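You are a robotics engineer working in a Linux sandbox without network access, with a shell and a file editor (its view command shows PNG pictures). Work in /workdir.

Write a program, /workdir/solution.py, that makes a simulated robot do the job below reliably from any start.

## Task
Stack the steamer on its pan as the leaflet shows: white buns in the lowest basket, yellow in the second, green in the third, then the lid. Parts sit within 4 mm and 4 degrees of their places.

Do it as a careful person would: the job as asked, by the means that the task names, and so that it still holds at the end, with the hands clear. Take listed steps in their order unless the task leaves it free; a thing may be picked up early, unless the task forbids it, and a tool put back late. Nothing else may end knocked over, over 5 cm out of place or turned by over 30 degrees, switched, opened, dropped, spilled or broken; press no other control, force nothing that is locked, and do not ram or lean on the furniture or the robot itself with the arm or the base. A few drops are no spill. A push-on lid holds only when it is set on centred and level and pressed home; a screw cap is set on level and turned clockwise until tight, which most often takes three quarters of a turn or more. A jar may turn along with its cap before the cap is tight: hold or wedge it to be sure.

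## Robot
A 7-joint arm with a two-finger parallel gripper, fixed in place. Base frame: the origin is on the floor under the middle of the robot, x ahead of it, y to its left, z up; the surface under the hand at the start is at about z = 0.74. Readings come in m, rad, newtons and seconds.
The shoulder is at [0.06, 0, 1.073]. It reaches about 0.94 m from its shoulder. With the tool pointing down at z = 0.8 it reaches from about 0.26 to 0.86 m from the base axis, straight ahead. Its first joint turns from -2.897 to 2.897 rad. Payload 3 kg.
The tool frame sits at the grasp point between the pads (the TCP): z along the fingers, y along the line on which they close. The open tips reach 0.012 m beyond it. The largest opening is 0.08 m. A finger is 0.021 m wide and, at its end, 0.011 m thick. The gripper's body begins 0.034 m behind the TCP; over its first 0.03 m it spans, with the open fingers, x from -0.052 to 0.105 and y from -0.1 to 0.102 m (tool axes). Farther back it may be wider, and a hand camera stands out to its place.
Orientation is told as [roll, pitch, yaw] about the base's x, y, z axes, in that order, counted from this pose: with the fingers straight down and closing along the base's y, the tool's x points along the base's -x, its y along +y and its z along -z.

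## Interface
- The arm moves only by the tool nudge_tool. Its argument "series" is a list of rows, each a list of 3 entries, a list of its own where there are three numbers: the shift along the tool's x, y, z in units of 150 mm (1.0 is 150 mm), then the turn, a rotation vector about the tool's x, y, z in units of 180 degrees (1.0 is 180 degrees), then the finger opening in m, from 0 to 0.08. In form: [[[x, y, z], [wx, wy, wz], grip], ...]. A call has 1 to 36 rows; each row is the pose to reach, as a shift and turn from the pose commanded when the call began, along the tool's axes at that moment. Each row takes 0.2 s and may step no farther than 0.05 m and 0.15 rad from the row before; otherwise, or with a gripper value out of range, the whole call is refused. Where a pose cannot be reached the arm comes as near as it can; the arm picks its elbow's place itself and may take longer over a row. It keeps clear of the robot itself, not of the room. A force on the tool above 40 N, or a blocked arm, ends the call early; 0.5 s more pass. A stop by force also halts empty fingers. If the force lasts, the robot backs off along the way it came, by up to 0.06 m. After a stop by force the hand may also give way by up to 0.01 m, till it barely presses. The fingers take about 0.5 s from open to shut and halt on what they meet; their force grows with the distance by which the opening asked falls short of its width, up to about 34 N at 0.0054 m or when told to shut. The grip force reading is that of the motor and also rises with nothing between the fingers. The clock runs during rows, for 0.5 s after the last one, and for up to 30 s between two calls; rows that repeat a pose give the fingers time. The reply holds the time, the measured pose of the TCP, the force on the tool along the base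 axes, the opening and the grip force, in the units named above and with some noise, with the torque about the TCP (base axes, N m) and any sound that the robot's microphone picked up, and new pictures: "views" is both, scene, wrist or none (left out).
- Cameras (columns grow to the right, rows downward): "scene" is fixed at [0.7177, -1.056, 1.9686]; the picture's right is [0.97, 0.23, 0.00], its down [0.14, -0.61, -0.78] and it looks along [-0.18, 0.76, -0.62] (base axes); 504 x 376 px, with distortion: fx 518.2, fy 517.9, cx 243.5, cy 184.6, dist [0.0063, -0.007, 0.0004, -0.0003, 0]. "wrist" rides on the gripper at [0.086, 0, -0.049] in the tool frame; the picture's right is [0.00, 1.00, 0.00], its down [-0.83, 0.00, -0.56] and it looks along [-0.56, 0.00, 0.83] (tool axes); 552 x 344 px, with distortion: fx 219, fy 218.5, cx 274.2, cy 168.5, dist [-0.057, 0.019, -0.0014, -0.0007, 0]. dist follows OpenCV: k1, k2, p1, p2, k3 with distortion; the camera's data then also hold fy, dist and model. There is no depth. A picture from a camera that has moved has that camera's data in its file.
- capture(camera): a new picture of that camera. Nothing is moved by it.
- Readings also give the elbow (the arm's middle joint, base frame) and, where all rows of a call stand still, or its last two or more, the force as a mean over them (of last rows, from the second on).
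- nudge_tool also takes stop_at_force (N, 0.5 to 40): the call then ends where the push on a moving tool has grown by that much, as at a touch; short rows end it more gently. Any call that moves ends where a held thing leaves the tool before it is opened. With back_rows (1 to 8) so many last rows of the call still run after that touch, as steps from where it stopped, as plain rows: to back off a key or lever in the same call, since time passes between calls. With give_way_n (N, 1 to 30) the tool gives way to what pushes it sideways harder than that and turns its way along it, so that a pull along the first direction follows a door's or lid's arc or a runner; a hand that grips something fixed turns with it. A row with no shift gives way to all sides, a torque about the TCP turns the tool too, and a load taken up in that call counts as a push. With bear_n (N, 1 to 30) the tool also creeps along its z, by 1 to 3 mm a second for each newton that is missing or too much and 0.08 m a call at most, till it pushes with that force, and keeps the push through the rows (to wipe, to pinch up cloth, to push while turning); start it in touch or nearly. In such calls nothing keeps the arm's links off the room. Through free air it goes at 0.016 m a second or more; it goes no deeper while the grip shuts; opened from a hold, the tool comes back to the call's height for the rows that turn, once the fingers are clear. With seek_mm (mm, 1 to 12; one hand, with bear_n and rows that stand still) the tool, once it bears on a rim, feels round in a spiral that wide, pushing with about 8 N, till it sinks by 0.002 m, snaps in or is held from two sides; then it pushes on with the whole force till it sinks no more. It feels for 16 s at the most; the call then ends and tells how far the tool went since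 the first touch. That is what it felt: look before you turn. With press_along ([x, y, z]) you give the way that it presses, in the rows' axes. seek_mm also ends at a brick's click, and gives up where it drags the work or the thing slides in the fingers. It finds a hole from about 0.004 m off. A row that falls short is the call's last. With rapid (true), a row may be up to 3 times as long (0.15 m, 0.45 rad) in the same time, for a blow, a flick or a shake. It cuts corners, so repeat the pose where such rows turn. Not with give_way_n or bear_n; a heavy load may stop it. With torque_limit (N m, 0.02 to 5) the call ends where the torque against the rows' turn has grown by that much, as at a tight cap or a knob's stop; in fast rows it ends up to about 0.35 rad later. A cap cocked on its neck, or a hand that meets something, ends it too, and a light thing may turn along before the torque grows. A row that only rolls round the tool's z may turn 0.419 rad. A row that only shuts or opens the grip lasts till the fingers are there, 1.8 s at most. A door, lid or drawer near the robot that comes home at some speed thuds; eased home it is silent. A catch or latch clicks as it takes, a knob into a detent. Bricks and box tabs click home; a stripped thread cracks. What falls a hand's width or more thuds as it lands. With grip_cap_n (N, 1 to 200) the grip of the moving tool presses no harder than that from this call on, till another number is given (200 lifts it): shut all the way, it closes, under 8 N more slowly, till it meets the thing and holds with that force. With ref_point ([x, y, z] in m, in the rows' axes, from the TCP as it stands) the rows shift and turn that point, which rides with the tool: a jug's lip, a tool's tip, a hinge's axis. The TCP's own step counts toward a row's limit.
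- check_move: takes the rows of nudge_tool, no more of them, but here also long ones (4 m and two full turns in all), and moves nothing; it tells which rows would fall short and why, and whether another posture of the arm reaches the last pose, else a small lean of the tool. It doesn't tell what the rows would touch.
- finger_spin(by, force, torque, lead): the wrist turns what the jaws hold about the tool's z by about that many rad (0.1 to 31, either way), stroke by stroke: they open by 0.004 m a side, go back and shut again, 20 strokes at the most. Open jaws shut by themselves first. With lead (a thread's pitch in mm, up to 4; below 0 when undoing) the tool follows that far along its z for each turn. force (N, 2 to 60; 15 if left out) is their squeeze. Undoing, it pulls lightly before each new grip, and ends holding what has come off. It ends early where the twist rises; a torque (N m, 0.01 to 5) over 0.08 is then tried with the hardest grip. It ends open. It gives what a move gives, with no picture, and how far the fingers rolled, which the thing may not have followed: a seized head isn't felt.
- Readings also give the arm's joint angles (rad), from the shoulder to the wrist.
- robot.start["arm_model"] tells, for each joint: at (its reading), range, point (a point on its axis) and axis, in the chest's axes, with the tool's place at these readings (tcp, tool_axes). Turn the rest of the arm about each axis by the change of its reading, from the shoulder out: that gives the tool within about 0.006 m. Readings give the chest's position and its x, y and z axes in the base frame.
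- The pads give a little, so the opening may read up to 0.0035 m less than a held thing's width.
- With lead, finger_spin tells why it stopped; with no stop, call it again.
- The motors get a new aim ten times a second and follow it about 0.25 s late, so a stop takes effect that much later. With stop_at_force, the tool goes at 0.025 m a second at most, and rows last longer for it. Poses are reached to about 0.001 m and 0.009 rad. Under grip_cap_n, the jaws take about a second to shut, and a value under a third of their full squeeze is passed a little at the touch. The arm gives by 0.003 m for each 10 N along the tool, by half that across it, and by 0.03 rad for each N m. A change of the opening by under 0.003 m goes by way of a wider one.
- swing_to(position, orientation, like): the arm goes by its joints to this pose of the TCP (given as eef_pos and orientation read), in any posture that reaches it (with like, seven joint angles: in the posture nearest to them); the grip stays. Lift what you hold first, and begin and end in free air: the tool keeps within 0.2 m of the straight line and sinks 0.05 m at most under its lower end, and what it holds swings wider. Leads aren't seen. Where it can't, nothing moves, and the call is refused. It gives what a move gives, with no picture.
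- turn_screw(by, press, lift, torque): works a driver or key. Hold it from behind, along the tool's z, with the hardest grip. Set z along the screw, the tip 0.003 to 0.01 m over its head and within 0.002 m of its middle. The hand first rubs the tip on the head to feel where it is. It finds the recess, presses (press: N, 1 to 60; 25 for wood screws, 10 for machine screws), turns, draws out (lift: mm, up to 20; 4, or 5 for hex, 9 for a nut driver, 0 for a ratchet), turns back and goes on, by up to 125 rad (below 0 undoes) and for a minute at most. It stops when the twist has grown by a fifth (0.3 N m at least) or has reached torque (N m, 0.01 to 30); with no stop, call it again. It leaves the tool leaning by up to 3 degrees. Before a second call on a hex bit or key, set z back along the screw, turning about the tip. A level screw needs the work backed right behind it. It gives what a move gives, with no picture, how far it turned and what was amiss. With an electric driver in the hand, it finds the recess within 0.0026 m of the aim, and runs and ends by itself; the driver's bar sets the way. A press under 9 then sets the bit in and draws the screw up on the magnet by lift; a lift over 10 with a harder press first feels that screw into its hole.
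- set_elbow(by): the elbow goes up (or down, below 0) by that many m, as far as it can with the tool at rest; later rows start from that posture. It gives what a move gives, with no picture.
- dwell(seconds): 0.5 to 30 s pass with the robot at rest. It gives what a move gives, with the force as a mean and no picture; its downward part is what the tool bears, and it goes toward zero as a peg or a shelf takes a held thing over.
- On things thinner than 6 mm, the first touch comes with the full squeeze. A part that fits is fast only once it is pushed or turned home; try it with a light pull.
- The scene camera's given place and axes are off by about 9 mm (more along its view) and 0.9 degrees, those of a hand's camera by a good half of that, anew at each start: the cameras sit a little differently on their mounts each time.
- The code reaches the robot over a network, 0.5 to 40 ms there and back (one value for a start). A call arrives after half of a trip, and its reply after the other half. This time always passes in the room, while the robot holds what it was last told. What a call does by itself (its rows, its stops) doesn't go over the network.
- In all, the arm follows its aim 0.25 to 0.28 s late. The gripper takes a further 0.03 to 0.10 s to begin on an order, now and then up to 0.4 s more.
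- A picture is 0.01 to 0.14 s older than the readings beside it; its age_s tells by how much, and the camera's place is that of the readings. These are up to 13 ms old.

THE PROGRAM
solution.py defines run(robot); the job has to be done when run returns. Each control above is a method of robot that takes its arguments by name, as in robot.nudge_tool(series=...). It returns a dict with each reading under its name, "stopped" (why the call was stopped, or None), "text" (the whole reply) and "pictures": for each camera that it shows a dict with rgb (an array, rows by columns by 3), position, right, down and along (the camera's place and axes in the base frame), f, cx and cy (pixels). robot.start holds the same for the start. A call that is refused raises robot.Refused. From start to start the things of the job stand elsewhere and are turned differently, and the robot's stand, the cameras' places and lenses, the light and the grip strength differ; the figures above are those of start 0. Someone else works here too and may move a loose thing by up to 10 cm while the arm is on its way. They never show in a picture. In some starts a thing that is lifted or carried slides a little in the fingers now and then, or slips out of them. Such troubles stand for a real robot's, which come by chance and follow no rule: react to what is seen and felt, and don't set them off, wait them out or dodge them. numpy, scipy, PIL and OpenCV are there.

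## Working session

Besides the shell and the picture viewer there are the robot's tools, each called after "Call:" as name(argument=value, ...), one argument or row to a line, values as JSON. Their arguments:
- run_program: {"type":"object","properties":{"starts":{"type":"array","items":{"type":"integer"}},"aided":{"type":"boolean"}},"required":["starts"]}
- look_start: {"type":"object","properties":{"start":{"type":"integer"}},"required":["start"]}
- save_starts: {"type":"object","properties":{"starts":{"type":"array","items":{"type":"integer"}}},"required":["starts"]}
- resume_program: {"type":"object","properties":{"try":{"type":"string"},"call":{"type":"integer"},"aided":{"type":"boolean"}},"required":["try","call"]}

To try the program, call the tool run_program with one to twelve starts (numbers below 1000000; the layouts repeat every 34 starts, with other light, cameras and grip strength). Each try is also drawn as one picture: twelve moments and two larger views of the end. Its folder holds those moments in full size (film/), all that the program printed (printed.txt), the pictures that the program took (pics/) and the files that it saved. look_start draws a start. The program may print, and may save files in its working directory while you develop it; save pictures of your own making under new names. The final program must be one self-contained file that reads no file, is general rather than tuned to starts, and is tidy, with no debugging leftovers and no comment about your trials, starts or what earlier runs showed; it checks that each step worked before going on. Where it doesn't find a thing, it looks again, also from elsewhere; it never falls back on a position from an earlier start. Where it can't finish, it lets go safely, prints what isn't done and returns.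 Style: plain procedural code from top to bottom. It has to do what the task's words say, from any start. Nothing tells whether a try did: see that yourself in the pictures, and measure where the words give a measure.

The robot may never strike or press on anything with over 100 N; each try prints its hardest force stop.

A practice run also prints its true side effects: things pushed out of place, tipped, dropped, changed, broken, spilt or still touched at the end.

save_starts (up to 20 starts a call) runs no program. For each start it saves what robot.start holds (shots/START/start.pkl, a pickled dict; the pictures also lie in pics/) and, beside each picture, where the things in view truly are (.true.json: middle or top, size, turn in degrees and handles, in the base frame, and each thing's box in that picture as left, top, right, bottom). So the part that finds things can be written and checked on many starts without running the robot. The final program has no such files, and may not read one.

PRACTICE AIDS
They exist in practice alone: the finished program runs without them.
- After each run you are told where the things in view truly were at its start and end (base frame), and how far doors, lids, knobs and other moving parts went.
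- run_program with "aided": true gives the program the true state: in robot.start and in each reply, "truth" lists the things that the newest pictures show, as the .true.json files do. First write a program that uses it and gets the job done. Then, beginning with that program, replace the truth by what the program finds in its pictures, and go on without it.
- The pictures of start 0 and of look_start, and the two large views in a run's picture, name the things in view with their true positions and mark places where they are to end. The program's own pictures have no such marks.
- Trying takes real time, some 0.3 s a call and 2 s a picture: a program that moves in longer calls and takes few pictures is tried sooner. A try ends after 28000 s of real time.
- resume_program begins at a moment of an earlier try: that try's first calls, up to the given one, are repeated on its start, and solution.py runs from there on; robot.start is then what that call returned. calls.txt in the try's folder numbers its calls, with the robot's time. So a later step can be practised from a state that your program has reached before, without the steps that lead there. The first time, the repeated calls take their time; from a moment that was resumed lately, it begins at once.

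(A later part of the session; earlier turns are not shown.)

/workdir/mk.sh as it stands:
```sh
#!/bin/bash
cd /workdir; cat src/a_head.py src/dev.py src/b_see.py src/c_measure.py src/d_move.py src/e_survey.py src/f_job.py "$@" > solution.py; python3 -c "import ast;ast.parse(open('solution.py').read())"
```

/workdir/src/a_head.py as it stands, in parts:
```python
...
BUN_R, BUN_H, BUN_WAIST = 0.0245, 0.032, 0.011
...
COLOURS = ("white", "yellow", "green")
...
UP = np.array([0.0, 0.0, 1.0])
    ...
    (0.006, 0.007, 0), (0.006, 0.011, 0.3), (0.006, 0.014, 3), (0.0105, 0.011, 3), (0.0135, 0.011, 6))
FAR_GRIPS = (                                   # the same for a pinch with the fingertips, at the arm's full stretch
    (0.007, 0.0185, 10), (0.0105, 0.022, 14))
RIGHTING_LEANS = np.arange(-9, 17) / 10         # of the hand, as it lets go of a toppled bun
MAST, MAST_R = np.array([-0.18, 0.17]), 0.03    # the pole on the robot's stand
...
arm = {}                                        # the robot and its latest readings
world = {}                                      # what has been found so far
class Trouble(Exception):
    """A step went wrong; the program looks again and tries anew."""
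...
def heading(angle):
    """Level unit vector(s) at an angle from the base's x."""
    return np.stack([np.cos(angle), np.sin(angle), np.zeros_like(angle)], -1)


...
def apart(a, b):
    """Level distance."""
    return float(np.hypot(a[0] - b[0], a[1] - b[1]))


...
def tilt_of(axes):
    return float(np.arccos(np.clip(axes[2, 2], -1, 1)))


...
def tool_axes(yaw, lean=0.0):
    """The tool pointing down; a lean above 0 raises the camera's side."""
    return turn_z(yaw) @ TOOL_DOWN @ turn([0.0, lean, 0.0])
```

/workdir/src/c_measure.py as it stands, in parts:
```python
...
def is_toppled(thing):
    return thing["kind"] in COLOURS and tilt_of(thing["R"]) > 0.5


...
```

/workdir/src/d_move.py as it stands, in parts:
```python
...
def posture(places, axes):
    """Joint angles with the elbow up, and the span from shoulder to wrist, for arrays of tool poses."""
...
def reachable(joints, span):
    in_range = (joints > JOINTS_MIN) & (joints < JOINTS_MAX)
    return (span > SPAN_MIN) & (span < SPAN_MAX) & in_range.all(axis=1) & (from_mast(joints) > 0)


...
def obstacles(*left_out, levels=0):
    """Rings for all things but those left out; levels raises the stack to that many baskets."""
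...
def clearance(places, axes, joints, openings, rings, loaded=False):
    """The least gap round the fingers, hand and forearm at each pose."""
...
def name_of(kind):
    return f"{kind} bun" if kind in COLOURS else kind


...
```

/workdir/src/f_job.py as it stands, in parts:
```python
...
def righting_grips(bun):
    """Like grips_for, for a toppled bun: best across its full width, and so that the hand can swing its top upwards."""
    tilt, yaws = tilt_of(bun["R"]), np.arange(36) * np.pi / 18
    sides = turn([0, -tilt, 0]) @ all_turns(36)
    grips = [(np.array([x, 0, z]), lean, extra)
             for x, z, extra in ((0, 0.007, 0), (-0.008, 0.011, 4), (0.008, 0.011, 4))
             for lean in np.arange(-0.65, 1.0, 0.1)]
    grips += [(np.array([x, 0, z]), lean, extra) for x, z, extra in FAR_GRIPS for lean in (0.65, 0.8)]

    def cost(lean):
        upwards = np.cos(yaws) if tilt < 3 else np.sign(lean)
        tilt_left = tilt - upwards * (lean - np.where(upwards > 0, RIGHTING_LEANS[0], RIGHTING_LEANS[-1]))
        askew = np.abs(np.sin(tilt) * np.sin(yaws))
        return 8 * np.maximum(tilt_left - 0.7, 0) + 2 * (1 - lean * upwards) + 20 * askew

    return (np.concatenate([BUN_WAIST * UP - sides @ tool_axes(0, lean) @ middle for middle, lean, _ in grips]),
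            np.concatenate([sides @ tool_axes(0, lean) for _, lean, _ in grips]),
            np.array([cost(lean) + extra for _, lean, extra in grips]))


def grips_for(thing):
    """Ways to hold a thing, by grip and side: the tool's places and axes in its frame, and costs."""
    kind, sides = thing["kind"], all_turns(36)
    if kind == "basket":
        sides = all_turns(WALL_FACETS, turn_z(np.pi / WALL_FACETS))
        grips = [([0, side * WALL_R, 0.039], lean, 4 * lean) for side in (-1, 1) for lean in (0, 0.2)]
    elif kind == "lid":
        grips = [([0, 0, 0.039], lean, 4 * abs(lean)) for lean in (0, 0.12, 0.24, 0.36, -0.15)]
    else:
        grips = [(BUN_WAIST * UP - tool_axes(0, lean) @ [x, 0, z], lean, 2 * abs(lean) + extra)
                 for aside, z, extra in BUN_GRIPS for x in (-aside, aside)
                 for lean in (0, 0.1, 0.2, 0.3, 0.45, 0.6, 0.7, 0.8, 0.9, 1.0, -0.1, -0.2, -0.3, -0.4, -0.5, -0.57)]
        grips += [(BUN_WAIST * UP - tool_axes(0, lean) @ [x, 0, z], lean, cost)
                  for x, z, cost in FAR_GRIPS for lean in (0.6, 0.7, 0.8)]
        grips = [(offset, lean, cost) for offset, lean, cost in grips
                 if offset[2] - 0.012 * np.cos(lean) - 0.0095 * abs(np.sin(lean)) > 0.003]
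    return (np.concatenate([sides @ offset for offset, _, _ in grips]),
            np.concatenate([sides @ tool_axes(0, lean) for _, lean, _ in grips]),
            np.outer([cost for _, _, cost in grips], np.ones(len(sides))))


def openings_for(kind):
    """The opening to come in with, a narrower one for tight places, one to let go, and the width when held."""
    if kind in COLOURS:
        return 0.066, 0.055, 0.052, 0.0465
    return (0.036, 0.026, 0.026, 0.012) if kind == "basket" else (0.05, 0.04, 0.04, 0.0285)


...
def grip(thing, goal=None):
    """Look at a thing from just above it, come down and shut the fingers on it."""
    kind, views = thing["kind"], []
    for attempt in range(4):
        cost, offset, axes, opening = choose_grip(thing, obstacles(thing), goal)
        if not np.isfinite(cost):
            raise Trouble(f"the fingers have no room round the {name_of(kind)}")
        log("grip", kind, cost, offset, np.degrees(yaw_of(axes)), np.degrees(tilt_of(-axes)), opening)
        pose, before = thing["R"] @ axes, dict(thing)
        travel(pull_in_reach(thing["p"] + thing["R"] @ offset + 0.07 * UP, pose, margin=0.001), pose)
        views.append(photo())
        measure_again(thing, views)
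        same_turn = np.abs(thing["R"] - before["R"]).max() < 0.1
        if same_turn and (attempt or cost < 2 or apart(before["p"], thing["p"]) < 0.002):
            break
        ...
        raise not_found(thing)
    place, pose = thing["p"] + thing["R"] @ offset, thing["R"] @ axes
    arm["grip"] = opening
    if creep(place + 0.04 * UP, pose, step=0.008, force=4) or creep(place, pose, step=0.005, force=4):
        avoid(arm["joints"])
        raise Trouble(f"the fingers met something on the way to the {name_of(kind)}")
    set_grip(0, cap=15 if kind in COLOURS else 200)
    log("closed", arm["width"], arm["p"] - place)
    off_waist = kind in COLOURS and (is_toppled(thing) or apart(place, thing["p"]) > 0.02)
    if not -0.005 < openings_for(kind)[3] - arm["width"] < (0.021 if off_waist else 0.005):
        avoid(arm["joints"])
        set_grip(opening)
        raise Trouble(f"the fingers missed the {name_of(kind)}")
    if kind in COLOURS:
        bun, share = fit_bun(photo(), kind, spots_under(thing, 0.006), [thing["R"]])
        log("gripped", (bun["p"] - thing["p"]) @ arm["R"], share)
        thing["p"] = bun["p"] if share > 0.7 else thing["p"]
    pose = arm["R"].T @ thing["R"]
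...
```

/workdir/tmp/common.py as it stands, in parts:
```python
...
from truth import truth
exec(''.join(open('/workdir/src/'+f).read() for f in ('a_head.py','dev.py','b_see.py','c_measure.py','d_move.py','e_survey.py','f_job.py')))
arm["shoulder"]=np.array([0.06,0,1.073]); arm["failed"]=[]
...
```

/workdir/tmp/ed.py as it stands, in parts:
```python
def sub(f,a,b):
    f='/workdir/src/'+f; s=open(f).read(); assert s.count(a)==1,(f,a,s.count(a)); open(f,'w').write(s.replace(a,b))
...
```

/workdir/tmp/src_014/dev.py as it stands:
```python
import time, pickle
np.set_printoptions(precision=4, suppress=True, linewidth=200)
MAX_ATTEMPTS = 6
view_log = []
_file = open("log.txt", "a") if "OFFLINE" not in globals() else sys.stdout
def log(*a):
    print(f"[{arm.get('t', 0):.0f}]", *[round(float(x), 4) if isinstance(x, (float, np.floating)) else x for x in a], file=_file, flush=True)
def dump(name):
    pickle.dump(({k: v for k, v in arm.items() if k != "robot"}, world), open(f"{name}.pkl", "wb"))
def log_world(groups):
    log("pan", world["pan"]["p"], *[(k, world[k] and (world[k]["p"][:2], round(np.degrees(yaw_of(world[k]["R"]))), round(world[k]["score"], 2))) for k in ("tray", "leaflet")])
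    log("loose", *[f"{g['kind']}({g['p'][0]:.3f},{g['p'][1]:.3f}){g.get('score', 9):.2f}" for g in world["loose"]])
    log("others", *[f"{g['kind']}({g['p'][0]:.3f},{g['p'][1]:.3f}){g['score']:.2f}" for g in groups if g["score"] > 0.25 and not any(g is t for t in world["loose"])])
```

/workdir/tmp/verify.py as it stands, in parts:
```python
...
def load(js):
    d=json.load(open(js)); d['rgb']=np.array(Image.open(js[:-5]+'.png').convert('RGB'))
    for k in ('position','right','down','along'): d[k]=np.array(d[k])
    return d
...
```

```bash
cd /workdir && python3 - <<'EOF'
import sys; sys.path.insert(0,'tmp')
from ed import sub
sub('a_head.py', """FAR_GRIPS = (                                   # the same for a pinch with the fingertips, at the arm's full stretch
    (0.007, 0.0185, 10), (0.0105, 0.022, 14))
""", "")
sub('f_job.py', """    grips += [(np.array([x, 0, z]), lean, extra) for x, z, extra in FAR_GRIPS for lean in (0.65, 0.8)]
""", "")
sub('f_job.py', """        grips += [(BUN_WAIST * UP - tool_axes(0, lean) @ [x, 0, z], lean, cost)
                  for x, z, cost in FAR_GRIPS for lean in (0.6, 0.7, 0.8)]
""", "")
sub('f_job.py', """    off_waist = kind in COLOURS and (is_toppled(thing) or apart(place, thing["p"]) > 0.02)
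    if not -0.005 < openings_for(kind)[3] - arm["width"] < (0.021 if off_waist else 0.005):""",
"""    if not -0.005 < openings_for(kind)[3] - arm["width"] < (0.021 if is_toppled(thing) else 0.005):""")
sub('f_job.py', 'raise Trouble(f"the fingers have no room round the {name_of(kind)}")', 'raise Trouble(f"the {name_of(kind)} is out of reach or hemmed in")')
EOF
grep -h REFUSED runs/0[3-5]*/log.txt | cut -c1-150 | head -40; grep -l REFUSED runs/0[3-5]*/log.txt; grep -h "held up" runs/04[89]*/printed.txt runs/050*/printed.txt | wc -l
python3 - <<'EOF'
import pickle
s=pickle.load(open('/workdir/shots/0/start.pkl','rb'))
print(s['arm_model']['range'])
EOF
```

```text
[453] #274 REFUSED it found no way there; nothing moved [ 2.1352  0.1349  0.005   2.3649  0.5323  0.641  -0.9085]
[515] #313 REFUSED it found no way there; nothing moved [ 2.0953  0.1305  0.028   2.4332  0.553   0.4368 -1.608 ]
[571] #350 REFUSED it found no way there; nothing moved [ 2.0931  0.1304  0.0295  2.4332  0.5524  0.4373 -1.6072]
[628] #385 REFUSED it found no way there; nothing moved [ 2.0988  0.1306  0.0235  2.4331  0.5522  0.4359 -1.6072]
[681] #420 REFUSED it found no way there; nothing moved [ 2.0964  0.1307  0.0255  2.4327  0.5501  0.439  -1.6051]
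[735] #456 REFUSED it found no way there; nothing moved [ 2.0625  0.1302  0.061   2.4331  0.5561  0.4407 -1.6075]
[790] #491 REFUSED it found no way there; nothing moved [ 2.0919  0.1312  0.0295  2.4332  0.5573  0.4389 -1.6139]
[143] #103 REFUSED it found no way there; nothing moved [ 2.0249  0.0417  0.      2.5113 -1.0875  0.2504  1.4854]
[308] #178 REFUSED it found no way there; nothing moved [-0.072  -0.0552  0.      2.7709  1.2195  0.6174 -2.3876]
[720] #418 REFUSED it found no way there; nothing moved [-0.123   0.1952  0.      2.5719 -0.5116  0.7992 -3.5243]
[157] #93 REFUSED it found no way there; nothing moved [ 2.1558  0.5306  0.      2.3663 -1.3248  1.5587 -0.2451]
[921] #376 REFUSED it found no way there; nothing moved [ 2.0567 -0.1146  0.      2.6912 -1.1715  0.2519  1.5997]
[766] #292 REFUSED it found no way there; nothing moved [ 0.8675  1.1483  0.      1.0365 -0.1926  0.264  -2.8942]
runs/031_start70/log.txt
runs/041_start159/log.txt
runs/045_start205/log.txt
runs/046_start197/log.txt
runs/052_start270/log.txt
runs/053_start270/log.txt
1
[[-2.86234, 2.86234], [-1.72788, 1.72788], [-2.86234, 2.86234], [0.10472, 3.03687], [-2.86234, 2.86234], [-0.57596, 3.12414], [-3.64774, 2.07694]]
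```

```bash
cd /workdir && ./mk.sh tmp/inj3.py
```

```text
(no output)
```

Call:
run_program(
  starts=[1060,1063,1066,1069,1072,1075],
)

```text
start 1060: the program ran to its end; ended at 1452 s after 798 calls; force stops 0; side effects: none; picture: runs/054_start1060/film.png
truly, at the start (base frame, m): steamer pan middle [0.438, 0.164, 0.775], turned -51.0 degrees; steamer basket middle [0.28, 0.313, 0.766], turned -44.0 degrees; white bun middle [0.583, 0.095, 0.76], turned -45.0 degrees; white bun middle [0.722, -0.094, 0.756], turned 20.0 degrees; white bun middle [0.781, 0.095, 0.76], turned 55.0 degrees; steamer basket middle [0.225, 0.589, 0.766], turned -57.0 degrees; yellow bun middle [0.653, 0.049, 0.76], turned 53.0 degrees; yellow bun middle [0.905, 0.079, 0.756], turned 101.0 degrees; yellow bun middle [0.706, 0.152, 0.76], turned 65.0 degrees; steamer basket middle [0.422, 0.484, 0.766], turned 52.0 degrees; green bun middle [0.547, -0.011, 0.756], turned 168.0 degrees; green bun middle [0.846, 0.176, 0.756], turned -8.0 degrees; green bun middle [0.78, 0.26, 0.756], turned -35.0 degrees; woven lid middle [0.583, 0.33, 0.763], turned -46.0 degrees; bun tray middle [0.682, 0.095, 0.746], turned -45.0 degrees
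truly, at the end (base frame, m): steamer pan middle [0.438, 0.164, 0.775], turned -51.0 degrees; steamer basket middle [0.438, 0.163, 0.828], turned -50.0 degrees; steamer basket middle [0.438, 0.164, 0.916], turned -50.0 degrees; steamer basket middle [0.438, 0.164, 0.872], turned -50.0 degrees; woven lid middle [0.439, 0.165, 0.957], turned -51.0 degrees
Looking again: the basket is not where it was.
Looking again: test drop of white.
Looking again: the white bun may have rolled.
Looking again: test drop of yellow.
Looking again: test drop of yellow.
Looking again: the yellow bun may have rolled.
Looking again: test drop of green.
The steamer is stacked.

start 1063: the program ran to its end; ended at 1742 s after 955 calls; force stops 0; side effects: none; picture: runs/054_start1063/film.png
truly, at the start (base frame, m): steamer pan middle [0.289, 0.399, 0.775], turned -5.0 degrees; steamer basket middle [0.077, 0.36, 0.766], turned 8.0 degrees; white bun middle [0.445, 0.43, 0.76], turned 0.0 degrees; white bun middle [0.673, 0.422, 0.756], turned -168.0 degrees; white bun middle [0.585, 0.57, 0.76], turned 100.0 degrees; steamer basket middle [-0.169, 0.533, 0.766], turned 59.0 degrees; yellow bun middle [0.516, 0.327, 0.756], turned -28.0 degrees; yellow bun middle [0.473, 0.665, 0.756], turned -165.0 degrees; yellow bun middle [0.445, 0.57, 0.76], turned 117.0 degrees; steamer basket middle [0.084, 0.568, 0.766], turned 78.0 degrees; green bun middle [0.609, 0.324, 0.756], turned 146.0 degrees; green bun middle [0.53, 0.445, 0.76], turned 3.0 degrees; green bun middle [0.566, 0.707, 0.756], turned -164.0 degrees; woven lid middle [0.282, 0.617, 0.763], turned 0.0 degrees
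truly, at the end (base frame, m): steamer pan middle [0.289, 0.399, 0.775], turned -5.0 degrees; steamer basket middle [0.29, 0.399, 0.828], turned -5.0 degrees; steamer basket middle [0.289, 0.398, 0.916], turned -6.0 degrees; steamer basket middle [0.291, 0.399, 0.872], turned -5.0 degrees; woven lid middle [0.289, 0.399, 0.957], turned -5.0 degrees
truly, parts that move: light switch rocker turns from -7 (shut) to 7 (open) degrees: -7 at the start, -7 to -7 on the way, -7 at the end
Looking again: test drop of white.
Looking again: test drop of yellow.
Looking again: test drop of yellow.
Looking again: the yellow bun may have rolled.
Looking again: the yellow bun may have rolled.
Looking again: test drop of yellow.
Looking again: the yellow bun may have rolled.
Looking again: the green bun is not where it was.
Looking again: test drop of green.
The steamer is stacked.

start 1066: the program ran to its end; ended at 2105 s after 1168 calls; force stops 0; side effects: none; picture: runs/054_start1066/film.png
truly, at the start (base frame, m): steamer pan middle [0.233, 0.386, 0.775], turned 3.0 degrees; steamer basket middle [0.046, 0.39, 0.766], turned -2.0 degrees; white bun middle [0.407, 0.321, 0.756], turned 114.0 degrees; white bun middle [0.415, 0.512, 0.76], turned -102.0 degrees; white bun middle [0.356, 0.66, 0.756], turned 166.0 degrees; steamer basket middle [-0.204, 0.459, 0.766], turned -141.0 degrees; yellow bun middle [0.38, 0.419, 0.76], turned -164.0 degrees; yellow bun middle [0.632, 0.326, 0.756], turned 158.0 degrees; yellow bun middle [0.418, 0.583, 0.76], turned 74.0 degrees; steamer basket middle [0.024, 0.584, 0.766], turned 84.0 degrees; green bun middle [0.493, 0.299, 0.756], turned 37.0 degrees; green bun middle [0.53, 0.577, 0.76],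 turned -104.0 degrees; green bun middle [0.478, 0.67, 0.756], turned 151.0 degrees; woven lid middle [0.227, 0.609, 0.763], turned -6.0 degrees
truly, at the end (base frame, m): steamer pan middle [0.233, 0.386, 0.775], turned 3.0 degrees; steamer basket middle [0.233, 0.386, 0.828], turned 3.0 degrees; steamer basket middle [0.232, 0.386, 0.916], turned -177.0 degrees; steamer basket middle [0.233, 0.386, 0.872], turned 3.0 degrees; woven lid middle [0.232, 0.386, 0.957], turned 3.0 degrees
Looking again: the basket slipped out.
Looking again: test drop of white.
Looking again: the white bun may have rolled.
Looking again: the white bun may have rolled.
Looking again: the white bun slipped out.
Looking again: the white bun slipped out.
Looking again: test drop of white.
Looking again: test drop of yellow.
Looking again: test drop of yellow.
Looking again: the yellow bun may have rolled.
The steamer is stacked.

start 1069: the program ran to its end; ended at 1426 s after 802 calls; force stops 0; side effects: none; picture: runs/054_start1069/film.png
truly, at the start (base frame, m): steamer pan middle [0.38, -0.193, 0.775], turned -86.0 degrees; steamer basket middle [0.378, 0.01, 0.766], turned -87.0 degrees; white bun middle [0.308, -0.54, 0.756], turned -168.0 degrees; white bun middle [0.308, -0.359, 0.756], turned -100.0 degrees; white bun middle [0.67, -0.385, 0.756], turned 34.0 degrees; steamer basket middle [0.454, 0.294, 0.766], turned 13.0 degrees; yellow bun middle [0.305, -0.46, 0.756], turned -30.0 degrees; yellow bun middle [0.413, -0.582, 0.756], turned -94.0 degrees; yellow bun middle [0.663, -0.518, 0.756], turned -121.0 degrees; steamer basket middle [0.563, 0.085, 0.766], turned -1.0 degrees; green bun middle [0.43, -0.485, 0.76], turned -56.0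 degrees; green bun middle [0.534, -0.465, 0.76], turned -151.0 degrees; green bun middle [0.575, -0.379, 0.76], turned 74.0 degrees; woven lid middle [0.605, -0.206, 0.763], turned 178.0 degrees; bun tray middle [0.5, -0.415, 0.746], turned -90.0 degrees
truly, at the end (base frame, m): steamer pan middle [0.38, -0.193, 0.775], turned -86.0 degrees; steamer basket middle [0.38, -0.193, 0.828], turned -85.0 degrees; steamer basket middle [0.381, -0.193, 0.916], turned -85.0 degrees; steamer basket middle [0.38, -0.193, 0.872], turned -86.0 degrees; woven lid middle [0.381, -0.193, 0.957], turned -175.0 degrees
Looking again: test drop of white.
Looking again: the white bun slipped out.
Looking again: test drop of white.
Looking again: the white bun may have rolled.
Looking again: test drop of yellow.
Looking again: the yellow bun is not where it was.
Looking again: the yellow bun slipped out.
Looking again: test drop of yellow.
The steamer is stacked.

start 1072: the program ran to its end; ended at 1614 s after 891 calls; force stops 0; side effects: none; picture: runs/054_start1072/film.png
truly, at the start (base frame, m): steamer pan middle [0.289, 0.38, 0.775], turned 3.0 degrees; steamer basket middle [0.083, 0.395, 0.766], turned 0.0 degrees; white bun middle [0.445, 0.43, 0.76], turned 0.0 degrees; white bun middle [0.457, 0.312, 0.756], turned 175.0 degrees; white bun middle [0.684, 0.553, 0.756], turned 88.0 degrees; steamer basket middle [-0.108, 0.479, 0.766], turned 59.0 degrees; yellow bun middle [0.665, 0.423, 0.756], turned 41.0 degrees; yellow bun middle [0.634, 0.66, 0.756], turned -71.0 degrees; yellow bun middle [0.438, 0.55, 0.76], turned 6.0 degrees; steamer basket middle [0.085, 0.59, 0.766], turned 80.0 degrees; green bun middle [0.572, 0.295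, 0.756], turned -9.0 degrees; green bun middle [0.56, 0.516, 0.76], turned 68.0 degrees; green bun middle [0.464, 0.665, 0.756], turned -7.0 degrees; woven lid middle [0.282, 0.61, 0.763], turned 6.0 degrees
truly, at the end (base frame, m): steamer pan middle [0.289, 0.38, 0.775], turned 3.0 degrees; steamer basket middle [0.289, 0.381, 0.828], turned 2.0 degrees; steamer basket middle [0.289, 0.381, 0.916], turned 2.0 degrees; steamer basket middle [0.289, 0.381, 0.872], turned 2.0 degrees; woven lid middle [0.289, 0.381, 0.957], turned 2.0 degrees
Looking again: test drop of white.
Looking again: test drop of white.
Looking again: test drop of yellow.
Looking again: the yellow bun slipped out.
Looking again: the yellow bun slipped out.
Looking again: the yellow bun may have rolled.
Looking again: the yellow bun may have rolled.
Looking again: the green bun slipped out.
Looking again: the green bun is not where it was.
The steamer is stacked.

start 1075: the program ran to its end; ended at 1420 s after 706 calls; force stops 0; side effects: none; picture: runs/054_start1075/film.png
truly, at the start (base frame, m): steamer pan middle [0.339, 0.368, 0.775], turned -45.0 degrees; steamer basket middle [0.168, 0.487, 0.766], turned -50.0 degrees; white bun middle [0.389, 0.244, 0.756], turned -138.0 degrees; white bun middle [0.631, 0.243, 0.76], turned -33.0 degrees; white bun middle [0.735, 0.362, 0.756], turned -57.0 degrees; steamer basket middle [0.12, 0.768, 0.766], turned 22.0 degrees; yellow bun middle [0.526, 0.225, 0.76], turned -27.0 degrees; yellow bun middle [0.421, 0.147, 0.756], turned 163.0 degrees; yellow bun middle [0.574, 0.374, 0.76], turned 73.0 degrees; steamer basket middle [0.335, 0.647, 0.766], turned 26.0 degrees; green bun middle [0.653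, 0.121, 0.756], turned -144.0 degrees; green bun middle [0.533, 0.078, 0.756], turned 13.0 degrees; green bun middle [0.773, 0.23, 0.756], turned -118.0 degrees; woven lid middle [0.515, 0.512, 0.763], turned -45.0 degrees
truly, at the end (base frame, m): steamer pan middle [0.339, 0.368, 0.775], turned -45.0 degrees; steamer basket middle [0.338, 0.368, 0.828], turned -45.0 degrees; white bun middle [0.366, 0.393, 0.828], turned 180.0 degrees; white bun middle [0.434, 0.389, 0.756], turned -90.0 degrees; white bun middle [0.735, 0.362, 0.756], turned -57.0 degrees; steamer basket middle [0.12, 0.768, 0.766], turned 22.0 degrees; yellow bun middle [0.526, 0.225, 0.76], turned -27.0 degrees; yellow bun middle [0.421, 0.147, 0.756], turned 163.0 degrees; yellow bun middle [0.157, 0.555, 0.756], turned 103.0 degrees; steamer basket middle [0.335, 0.647, 0.766], turned 26.0 degrees; green bun middle [0.653, 0.121, 0.756], turned -144.0 degrees; green bun middle [0.533, 0.078, 0.756], turned 13.0 degrees; green bun middle [0.773, 0.23, 0.756], turned -118.0 degrees; woven lid middle [0.515, 0.512, 0.763], turned -45.0 degrees
Looking again: test drop of white.
Looking again: the white bun is out of reach or hemmed in.
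Looking again: the white bun is out of reach or hemmed in.
Looking again: the white bun is out of reach or hemmed in.
Looking again: the white bun is out of reach or hemmed in.
Looking again: the white bun is out of reach or hemmed in.
Looking again: the white bun is out of reach or hemmed in.
Looking again: the white bun is out of reach or hemmed in.
Looking again: the white bun is out of reach or hemmed in.
Looking again: the white bun is out of reach or hemmed in.
Looking again: the white bun is out of reach or hemmed in.
Looking again: the white bun is out of reach or hemmed in.
Looking again: the white bun is out of reach or hemmed in.
Looking again: the white bun is out of reach or hemmed in.
Looking again: the white bun is out of reach or hemmed in.
Looking again: the white bun is out of reach or hemmed in.
Not done. Not in place: 2 basket(s), 1 lid(s), 3 green bun(s), 3 yellow bun(s), 2 white bun(s).
```

```bash
cd /workdir; grep -v -E "liner|others" runs/054_start1075/log.txt | sed -n '12,50p' | cut -c1-260; ls runs/054_start1075 | head -30
```

```text
[137] #67 PLAN {'made': 1, ('green', 3, 3): 0.6809250859677745, ('white', 1, 2): 0.5675847360131823, ('green', 3, 1): 0.7942921795657909}
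[137] #67 way 5 0.005 0.2049 [[0.213, 0.545, 0.906], [0.213, 0.545, 0.906], [0.381, 0.429, 0.906], [0.381, 0.429, 0.906], [0.381, 0.429, 0.906]]
[140] #71 held basket [-0.0001 -0.0001  0.0003] [-0.0621 -0.0776  0.0314]
[148] #75 stopped stopped in row 6: the force on the tool changed by as much as was asked; the commanded pos [0.3804 0.429  0.8413] [-0.8, -1.0, -0.2] 2
[148] #75 touch [-0.0007  0.0002  0.0004]
[157] #82 placed basket [-0.0009  0.0008  0.0004] 0.2017
[157] #82 grip white 13.5472 [-0.     -0.009   0.0197] -90.0 17.1887 0.066
[167] #87 seen white [0.3889 0.2438 0.7399] moved [0.0008 0.0007 0.    ] [(0.99, 0.5)]
[173] #90 closed 0.0459 [ 0.0005  0.0012 -0.0002]
[174] #92 gripped [-0.0016  0.0006  0.0005] 0.6316
[178] #94 put cost inf
[178] #94 aside 1.6657 [0.1556 0.5557 0.7399]
[178] #94 way 5 0.0006 0.3881 [[0.388, 0.236, 0.91], [0.388, 0.236, 0.91], [0.159, 0.549, 0.909], [0.159, 0.549, 0.909], [0.158, 0.55, 0.825]]
[189] #101 stopped stopped in row 5: the force on the tool changed by as much as was asked; the commanded pos [0.1599 0.5491 0.7594] [-0.6, -0.5, 0.0] 2
[189] #101 touch [ 0.0004  0.0002 -0.0001]
[196] #105 grip white 3.8627 [-0.     -0.0071  0.0213] -90.0 5.7296 0.066
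[202] #108 seen white [0.1555 0.5565 0.7399] moved [-0.0002  0.0007  0.    ] [(0.93, 0.33)]
[208] #111 closed 0.0457 [-0.001   0.0004 -0.0001]
[209] #113 gripped [-0.006  -0.0012  0.0006] 0.4146
[213] #115 put cost 1.4092
[213] #115 way 5 0.005 0.2578 [[0.159, 0.551, 0.939], [0.159, 0.551, 0.939], [0.36, 0.389, 0.939], [0.36, 0.389, 0.939], [0.36, 0.389, 0.899]]
[225] #122 stopped stopped in row 6: the force on the tool changed by as much as was asked; the commanded pos [0.3598 0.3899 0.8333] [-0.4, -0.3, 0.4] 2
[225] #122 touch [-0.0004  0.0006 -0.0003]
[234] #129 inspect white [0.3645 0.3944 0.8123] 0.0008 1 [(0.97, 0.42), (0.38, 0.1, 0.47, 93, -60, 0.69, 122, -75)]
[234] #129 grip white 4.2676 [-0.001   0.0059  0.022 ] -80.0 0.0 0.066
[246] #134 seen white [0.6306 0.243  0.7439] moved [0.     0.0014 0.    ] [(0.94, 0.43)]
[252] #137 closed 0.0457 [-0.0006  0.0006  0.0006]
[253] #139 gripped [-0.0002  0.0007  0.    ] 0.6739
[257] #141 put cost 1.6642
[257] #141 way 3 0.003 0.344 [[0.54, 0.317, 0.848], [0.54, 0.317, 0.905], [0.31, 0.376, 0.9]]
[263] #146 DROP white [0.4767 0.3478 0.9051] stack [0.3393 0.3674 0.7399] 1
[264] #149 TROUBLE test drop of white
[292] #163 inspect white [0.3641 0.3946 0.8123] 0.0011 4 [(0.99, 0.45), (0.42, 0.22, 0.56, 152, -60, 0.6, 122, -60), (0.42, 0.5), (0.4, 0.16, 0.0, 152, 75, 0.46, 122, 15), (0.5, 0.51), (0.78, 0.48)]
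[315] #184 pan [0.3393 0.3674 0.7399] ('tray', (array([0.5743, 0.2749]), 46)) ('leaflet', (array([0.6393, 0.5424]), 47))
[315] #184 loose basket(0.335,0.645)0.92 basket(0.120,0.765)0.85 lid(0.514,0.511)0.99 green(0.652,0.121)1.00 green(0.532,0.079)1.00 green(0.772,0.229)1.00 yellow(0.421,0.146)1.00 yellow(0.527,0.225)1.00 yellow(0.575,0.374)1.00 white(0.734,0.361)1.00 white(0.44
[315] #184 room yellow [0.5745 0.3737 0.7439] inf
[315] #184 grip yellow 2.6347 [0.     0.0049 0.0225] -90.0 5.7296 0.066
[342] #188 seen yellow [0.5743 0.3741 0.7439] moved [-0.0003  0.0004  0.    ] [(0.99, 0.43)]
[349] #191 closed 0.0459 [ 0.0006 -0.      0.    ]
calls.txt
film
film.png
log.txt
pics
printed.txt
record.pkl
solution.py
trouble0.pkl
trouble1.pkl
trouble10.pkl
trouble11.pkl
trouble12.pkl
trouble13.pkl
trouble14.pkl
trouble15.pkl
trouble2.pkl
trouble3.pkl
trouble4.pkl
trouble5.pkl
trouble6.pkl
trouble7.pkl
trouble8.pkl
trouble9.pkl
```

View /workdir/runs/054_start1075/film.png

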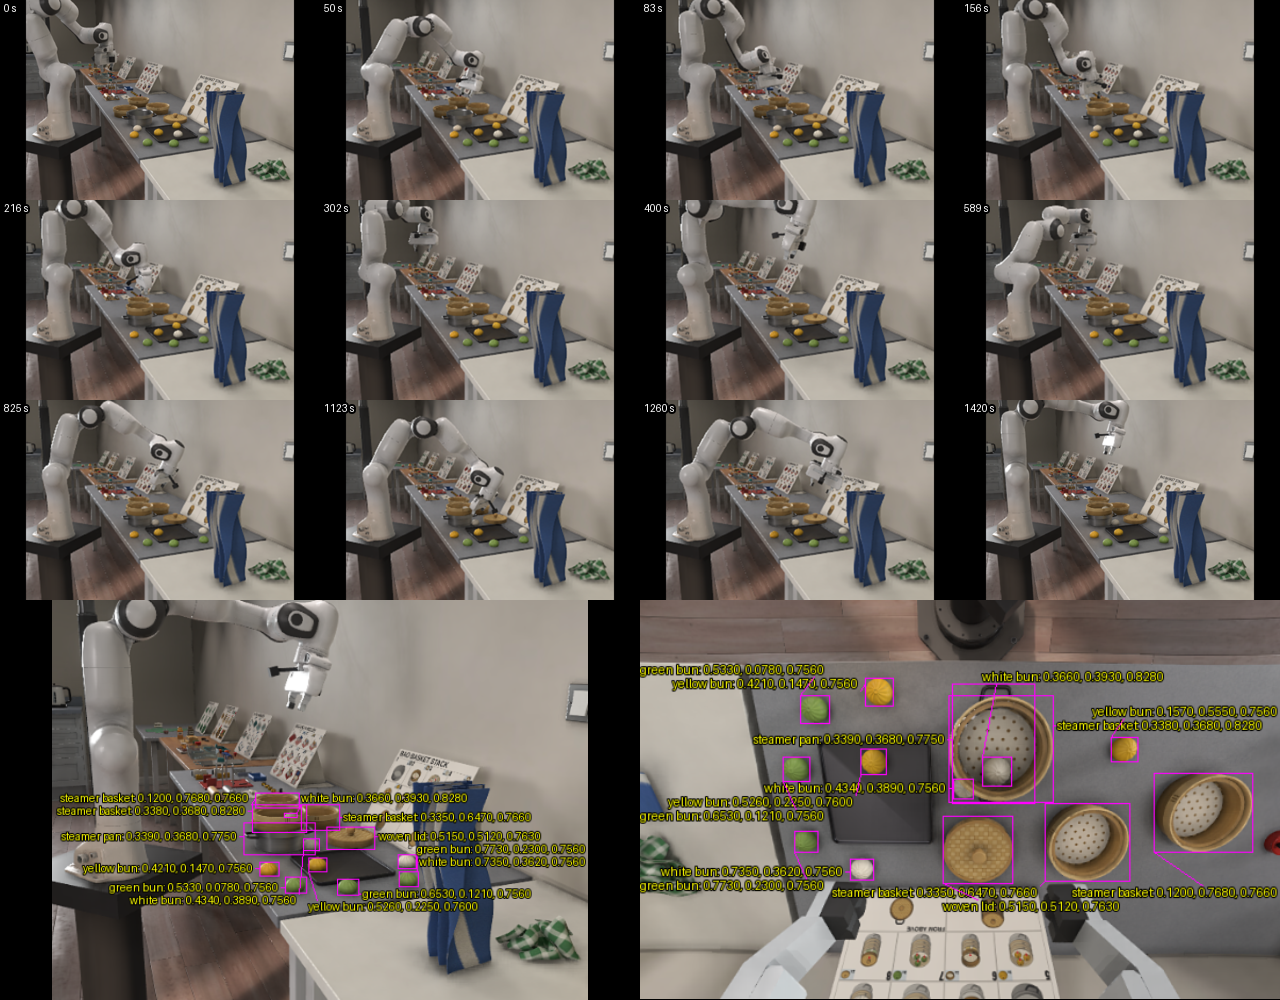

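```bash
cd /workdir && grep -v -E "liner|others" runs/054_start1075/log.txt | sed -n '51,75p' | cut -c1-200; cat tmp/common.py | head -60; cat tmp/reach.py
```

```text
[350] #193 gripped [-0.0006 -0.0003  0.0001] 0.825
[354] #195 aside 1.4653 [0.1556 0.5557 0.7399]
[354] #195 way 5 0.005 0.4567 [[0.573, 0.379, 0.877], [0.573, 0.379, 0.877], [0.154, 0.559, 0.877], [0.154, 0.559, 0.877], [0.154, 0.559, 0.828]]
[365] #202 stopped stopped in row 5: the force on the tool changed by as much as was asked; the commanded pos [0.1547 0.5592 0.7624] [0.1, 0.7, 0.9] 2
[365] #202 touch [ 0.0011 -0.0002 -0.0001]
[372] #206 grip white 18.3904 [ 0.0118 -0.0021  0.0204] -10.0 28.6479 0.066
[382] #211 seen white [0.4327 0.3883 0.7399] moved [-0.0093 -0.0016  0.    ] [(0.57, 0.34)]
[382] #211 TROUBLE the white bun is out of reach or hemmed in
[394] #217 inspect white [0.3626 0.3937 0.8123] 0.0021 1 [(0.5, 0.47), (0.35, 0.17, 0.5, 152, 30, 0.61, 65, -105)]
[418] #239 pan [0.3393 0.3674 0.7399] ('tray', (array([0.5743, 0.2749]), 46)) ('leaflet', (array([0.6393, 0.5424]), 47))
[418] #239 loose basket(0.333,0.645)0.87 basket(0.122,0.765)0.85 lid(0.514,0.510)1.00 green(0.533,0.078)1.00 green(0.652,0.121)1.00 green(0.771,0.229)1.00 yellow(0.526,0.225)1.00 yellow(0.422,0.148)1.
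[418] #239 TROUBLE the white bun is out of reach or hemmed in
[450] #245 inspect white [0.364  0.3944 0.8123] 0.0009 1 [(0.97, 0.42), (0.44, 0.17, 0.5, 93, -75, 0.53, 122, -45)]
[471] #266 pan [0.3393 0.3674 0.7399] ('tray', (array([0.5743, 0.2749]), 46)) ('leaflet', (array([0.6393, 0.5424]), 45))
[471] #266 loose basket(0.121,0.764)0.88 basket(0.336,0.644)0.86 lid(0.514,0.512)1.00 green(0.653,0.121)1.00 green(0.533,0.079)1.00 green(0.771,0.230)1.00 yellow(0.423,0.148)1.00 yellow(0.157,0.554)1.
[471] #266 grip white 18.3982 [ 0.0118 -0.0021  0.0204] -10.0 28.6479 0.066
[495] #270 seen white [0.4338 0.3883 0.7399] moved [-0.008  -0.0013  0.    ] [(0.58, 0.31)]
[495] #270 TROUBLE the white bun is out of reach or hemmed in
[506] #276 inspect white [0.3629 0.3944 0.8123] 0.0019 1 [(0.47, 0.48), (0.22, 0.2, 0.57, 93, 30, 0.57, 65, -105)]
[531] #298 pan [0.3393 0.3674 0.7399] ('tray', (array([0.5743, 0.2749]), 46)) ('leaflet', (array([0.6393, 0.5424]), 45))
[531] #298 loose basket(0.335,0.645)0.91 basket(0.121,0.765)0.85 lid(0.515,0.512)1.00 green(0.652,0.121)1.00 green(0.532,0.079)1.00 green(0.771,0.229)1.00 yellow(0.421,0.147)1.00 yellow(0.157,0.555)1.
[531] #298 grip white 18.1723 [ 0.0118 -0.0021  0.0204] -10.0 28.6479 0.066
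[561] #302 seen white [0.4335 0.3884 0.7399] moved [-0.0091 -0.0009  0.    ] [(0.6, 0.33)]
[561] #302 TROUBLE the white bun is out of reach or hemmed in
[573] #309 inspect white [0.3626 0.3938 0.8123] 0.0023 1 [(0.47, 0.46), (0.31, 0.18, 0.61, 152, 15, 0.64, 122, 30)]
OFFLINE=1
import sys,glob,pickle,time,json; sys.path.insert(0,'/workdir/tmp')
from truth import truth
exec(''.join(open('/workdir/src/'+f).read() for f in ('a_head.py','dev.py','b_see.py','c_measure.py','d_move.py','e_survey.py','f_job.py')))
arm["shoulder"]=np.array([0.06,0,1.073]); arm["failed"]=[]
world.update(mount=np.zeros(6), table=0.74, pan=None, tray=None, leaflet=None, loose=[], stack=[], laid=[], spots=[], missed=[], blocked=[], near_misses=0, area=[])
GAINS={}; world['gains']=np.ones(3,np.float32)
def pic(run,n):
    if run not in GAINS:
        first=[k for k in nums(run) if k>0][0]; GAINS[run]=white_balance({'rgb':cv2.imread(f'/workdir/runs/{run}/pics/{first:03d}_wrist.png')[...,::-1]})
    world['gains']=GAINS[run]
    d=json.load(open(f'/workdir/runs/{run}/pics/{n:03d}_wrist.json')); d['rgb']=cv2.imread(f'/workdir/runs/{run}/pics/{n:03d}_wrist.png')[...,::-1].copy(); return d
def V(run,n,op=0.08):
    p=pic(run,n); A=np.array([p[k] for k in ("right","down","along")]).T@np.array([[0, 1, 0], [-CAMERA_ALONG[2], 0, CAMERA_ALONG[0]], CAMERA_ALONG]); v=make_view(p,np.array(p["position"])-A@CAMERA_AT,op); return v
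def nums(run): return sorted(int(f.split('/')[-1][:-10]) for f in glob.glob(f'/workdir/runs/{run}/pics/*_wrist.png'))
def calib(run):
    import re
    l=[l for l in open(f'/workdir/runs/{run}/printed.txt') if 'calibration' in l][-1]
    x=np.array(l.split('[')[2].split(']')[0].split(),float); world.update(mount=x[:6],table=x[8]); return x
def rec(run):
    f=open(f'/workdir/runs/{run}/record.pkl','rb'); out=[]
    while True:
        try: out.append(pickle.load(f))
        except EOFError: break
    caps=[r for r in out if r['name']=='capture']; files=sorted((int(f.split('/')[-1].split('_')[0]),f) for f in glob.glob(f'/workdir/runs/{run}/pics/*.png') if not f.split('/')[-1].startswith('000'))
    files=files[max(len(files)-len(caps),0):]
    for r,(n,f) in zip(caps,files): r['pic']=n; r['cam']=f[-9:-4]
    return out
def things(r):
    t=r['reply'].get('truth') or []
    return t['things'] if isinstance(t,dict) else t
def restore(r):
    arm["failed"]=[]
    arm.update(r['arm']); world.update(r['world'])
def RV(run,r):
    restore(r); p=pic(run,r['pic']); v=make_view(p,r['arm']['p'],r['arm']['width']); return v
exec(open('/workdir/tmp/common.py').read())
arm.update(joints=np.array([.8,0,0,2.2,0,.9,0]),held=None); world['pan']={'kind':'pan','p':np.array([.235,.401,.74]),'R':turn_z(np.pi/2)}
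world['area']=[np.array([.647,.634])]
az=np.arctan2(.717,.561)
for r in np.arange(.86,.935,.005):
    bun={'kind':'white','p':np.r_[.06+r*np.cos(az),r*np.sin(az),.74],'R':np.eye(3)}
    c,o,a,op=choose_grip(bun,obstacles())
    print(round(r,3),round(c,1),((BUN_WAIST*UP-o)@a).round(4),round(np.degrees(tilt_of(-a))))
for r in np.arange(.86,.93,.005):
    bun={'kind':'basket','p':np.r_[.06+r*np.cos(1.3),r*np.sin(1.3),.74],'R':np.eye(3)}
    c,o,a,op=choose_grip(bun,obstacles())
    print('basket',round(r,3),round(c,1),o.round(3),round(np.degrees(tilt_of(-a))))
```

```bash
cd /workdir && cat > tmp/w1.py <<'EOF'
exec(open('/workdir/tmp/common.py').read())
a,w=pickle.load(open('runs/054_start1075/trouble1.pkl','rb')); arm.update(a); world.update(w)
bun=[t for t in world['loose'] if t['kind']=='white' and apart(t['p'],world['pan']['p'])<0.12][0]
print(bun['p'],apart(bun['p'],world['pan']['p']),tilt_of(bun['R']))
def best(bun,rings):
    offsets,axes,base=grips_for(bun)
    places,poses=bun['p']+offsets@bun['R'].T,bun['R']@axes
    j,s=posture(places,poses); ok=reachable(j,s)
    g=np.where(ok,clearance(places,poses,j,[0.055],rings),-1)
    i=g.argmax(); return round(g[i],4),((BUN_WAIST*UP-offsets[i])@axes[i]).round(4),round(np.degrees(tilt_of(-axes[i]))), round(axes[i][2,0],2)
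print(best(bun,obstacles(bun)))
world['loose']=[bun]; print('alone',best(bun,obstacles(bun)))
world['tray']=None; print('no tray',best(bun,obstacles(bun)))
for lev in (0,1,2,3):
  st=world['stack']; 
  if lev==0: world['stack']=[]
  for r in (0.097,0.105,0.115):
    out=[]
    for az in np.radians(np.arange(0,360,30)):
        bun['p']=world['pan']['p']+r*heading(az); out.append(round(1000*best(bun,obstacles(bun,levels=lev))[0]))
    print(lev,r,out)
  world['stack']=st
EOF
python3 tmp/w1.py 2>&1 | cut -c1-200 | head -30
```

```text
[0.4327 0.3883 0.7399] 0.09564766708828498 0.0
(np.float64(-0.004), array([-0.006,  0.   ,  0.014]), 52, np.float64(0.78))
alone (np.float64(-0.004), array([-0.006,  0.   ,  0.014]), 52, np.float64(0.78))
no tray (np.float64(-0.0011), array([-0.006, -0.   ,  0.014]), 57, np.float64(0.84))
0 0.097 [12, -5, -5, 10, 18, 18, 13, -2, -12, 8, 18, 18]
0 0.105 [18, 3, 3, 16, 22, 22, 21, 4, -6, 18, 22, 22]
0 0.115 [22, 12, 12, 22, 25, 25, 22, 12, 0, 22, 25, 25]
1 0.097 [2, -6, -6, 1, 4, 4, 1, -10, -16, -1, 4, 4]
1 0.105 [7, -1, -1, 7, 4, 4, 4, -2, -8, 5, 7, 7]
1 0.115 [12, 8, 7, 11, 9, 9, 9, 6, 0, 10, 13, 13]
2 0.097 [1, -6, -6, 0, -1, -1, -1, -10, -16, -1, 1, 1]
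2 0.105 [7, -1, -1, 7, 4, 4, 4, -2, -8, 3, 7, 7]
2 0.115 [12, 7, 7, 11, 7, 6, 6, 5, 0, 7, 12, 12]
3 0.097 [-1, -6, -6, 0, -1, -1, -1, -10, -16, -1, -1, -1]
3 0.105 [4, -1, -1, 6, 4, 4, 4, -2, -8, 3, 4, 4]
3 0.115 [6, 7, 7, 8, 7, 6, 6, 5, 0, 6, 6, 6]
```

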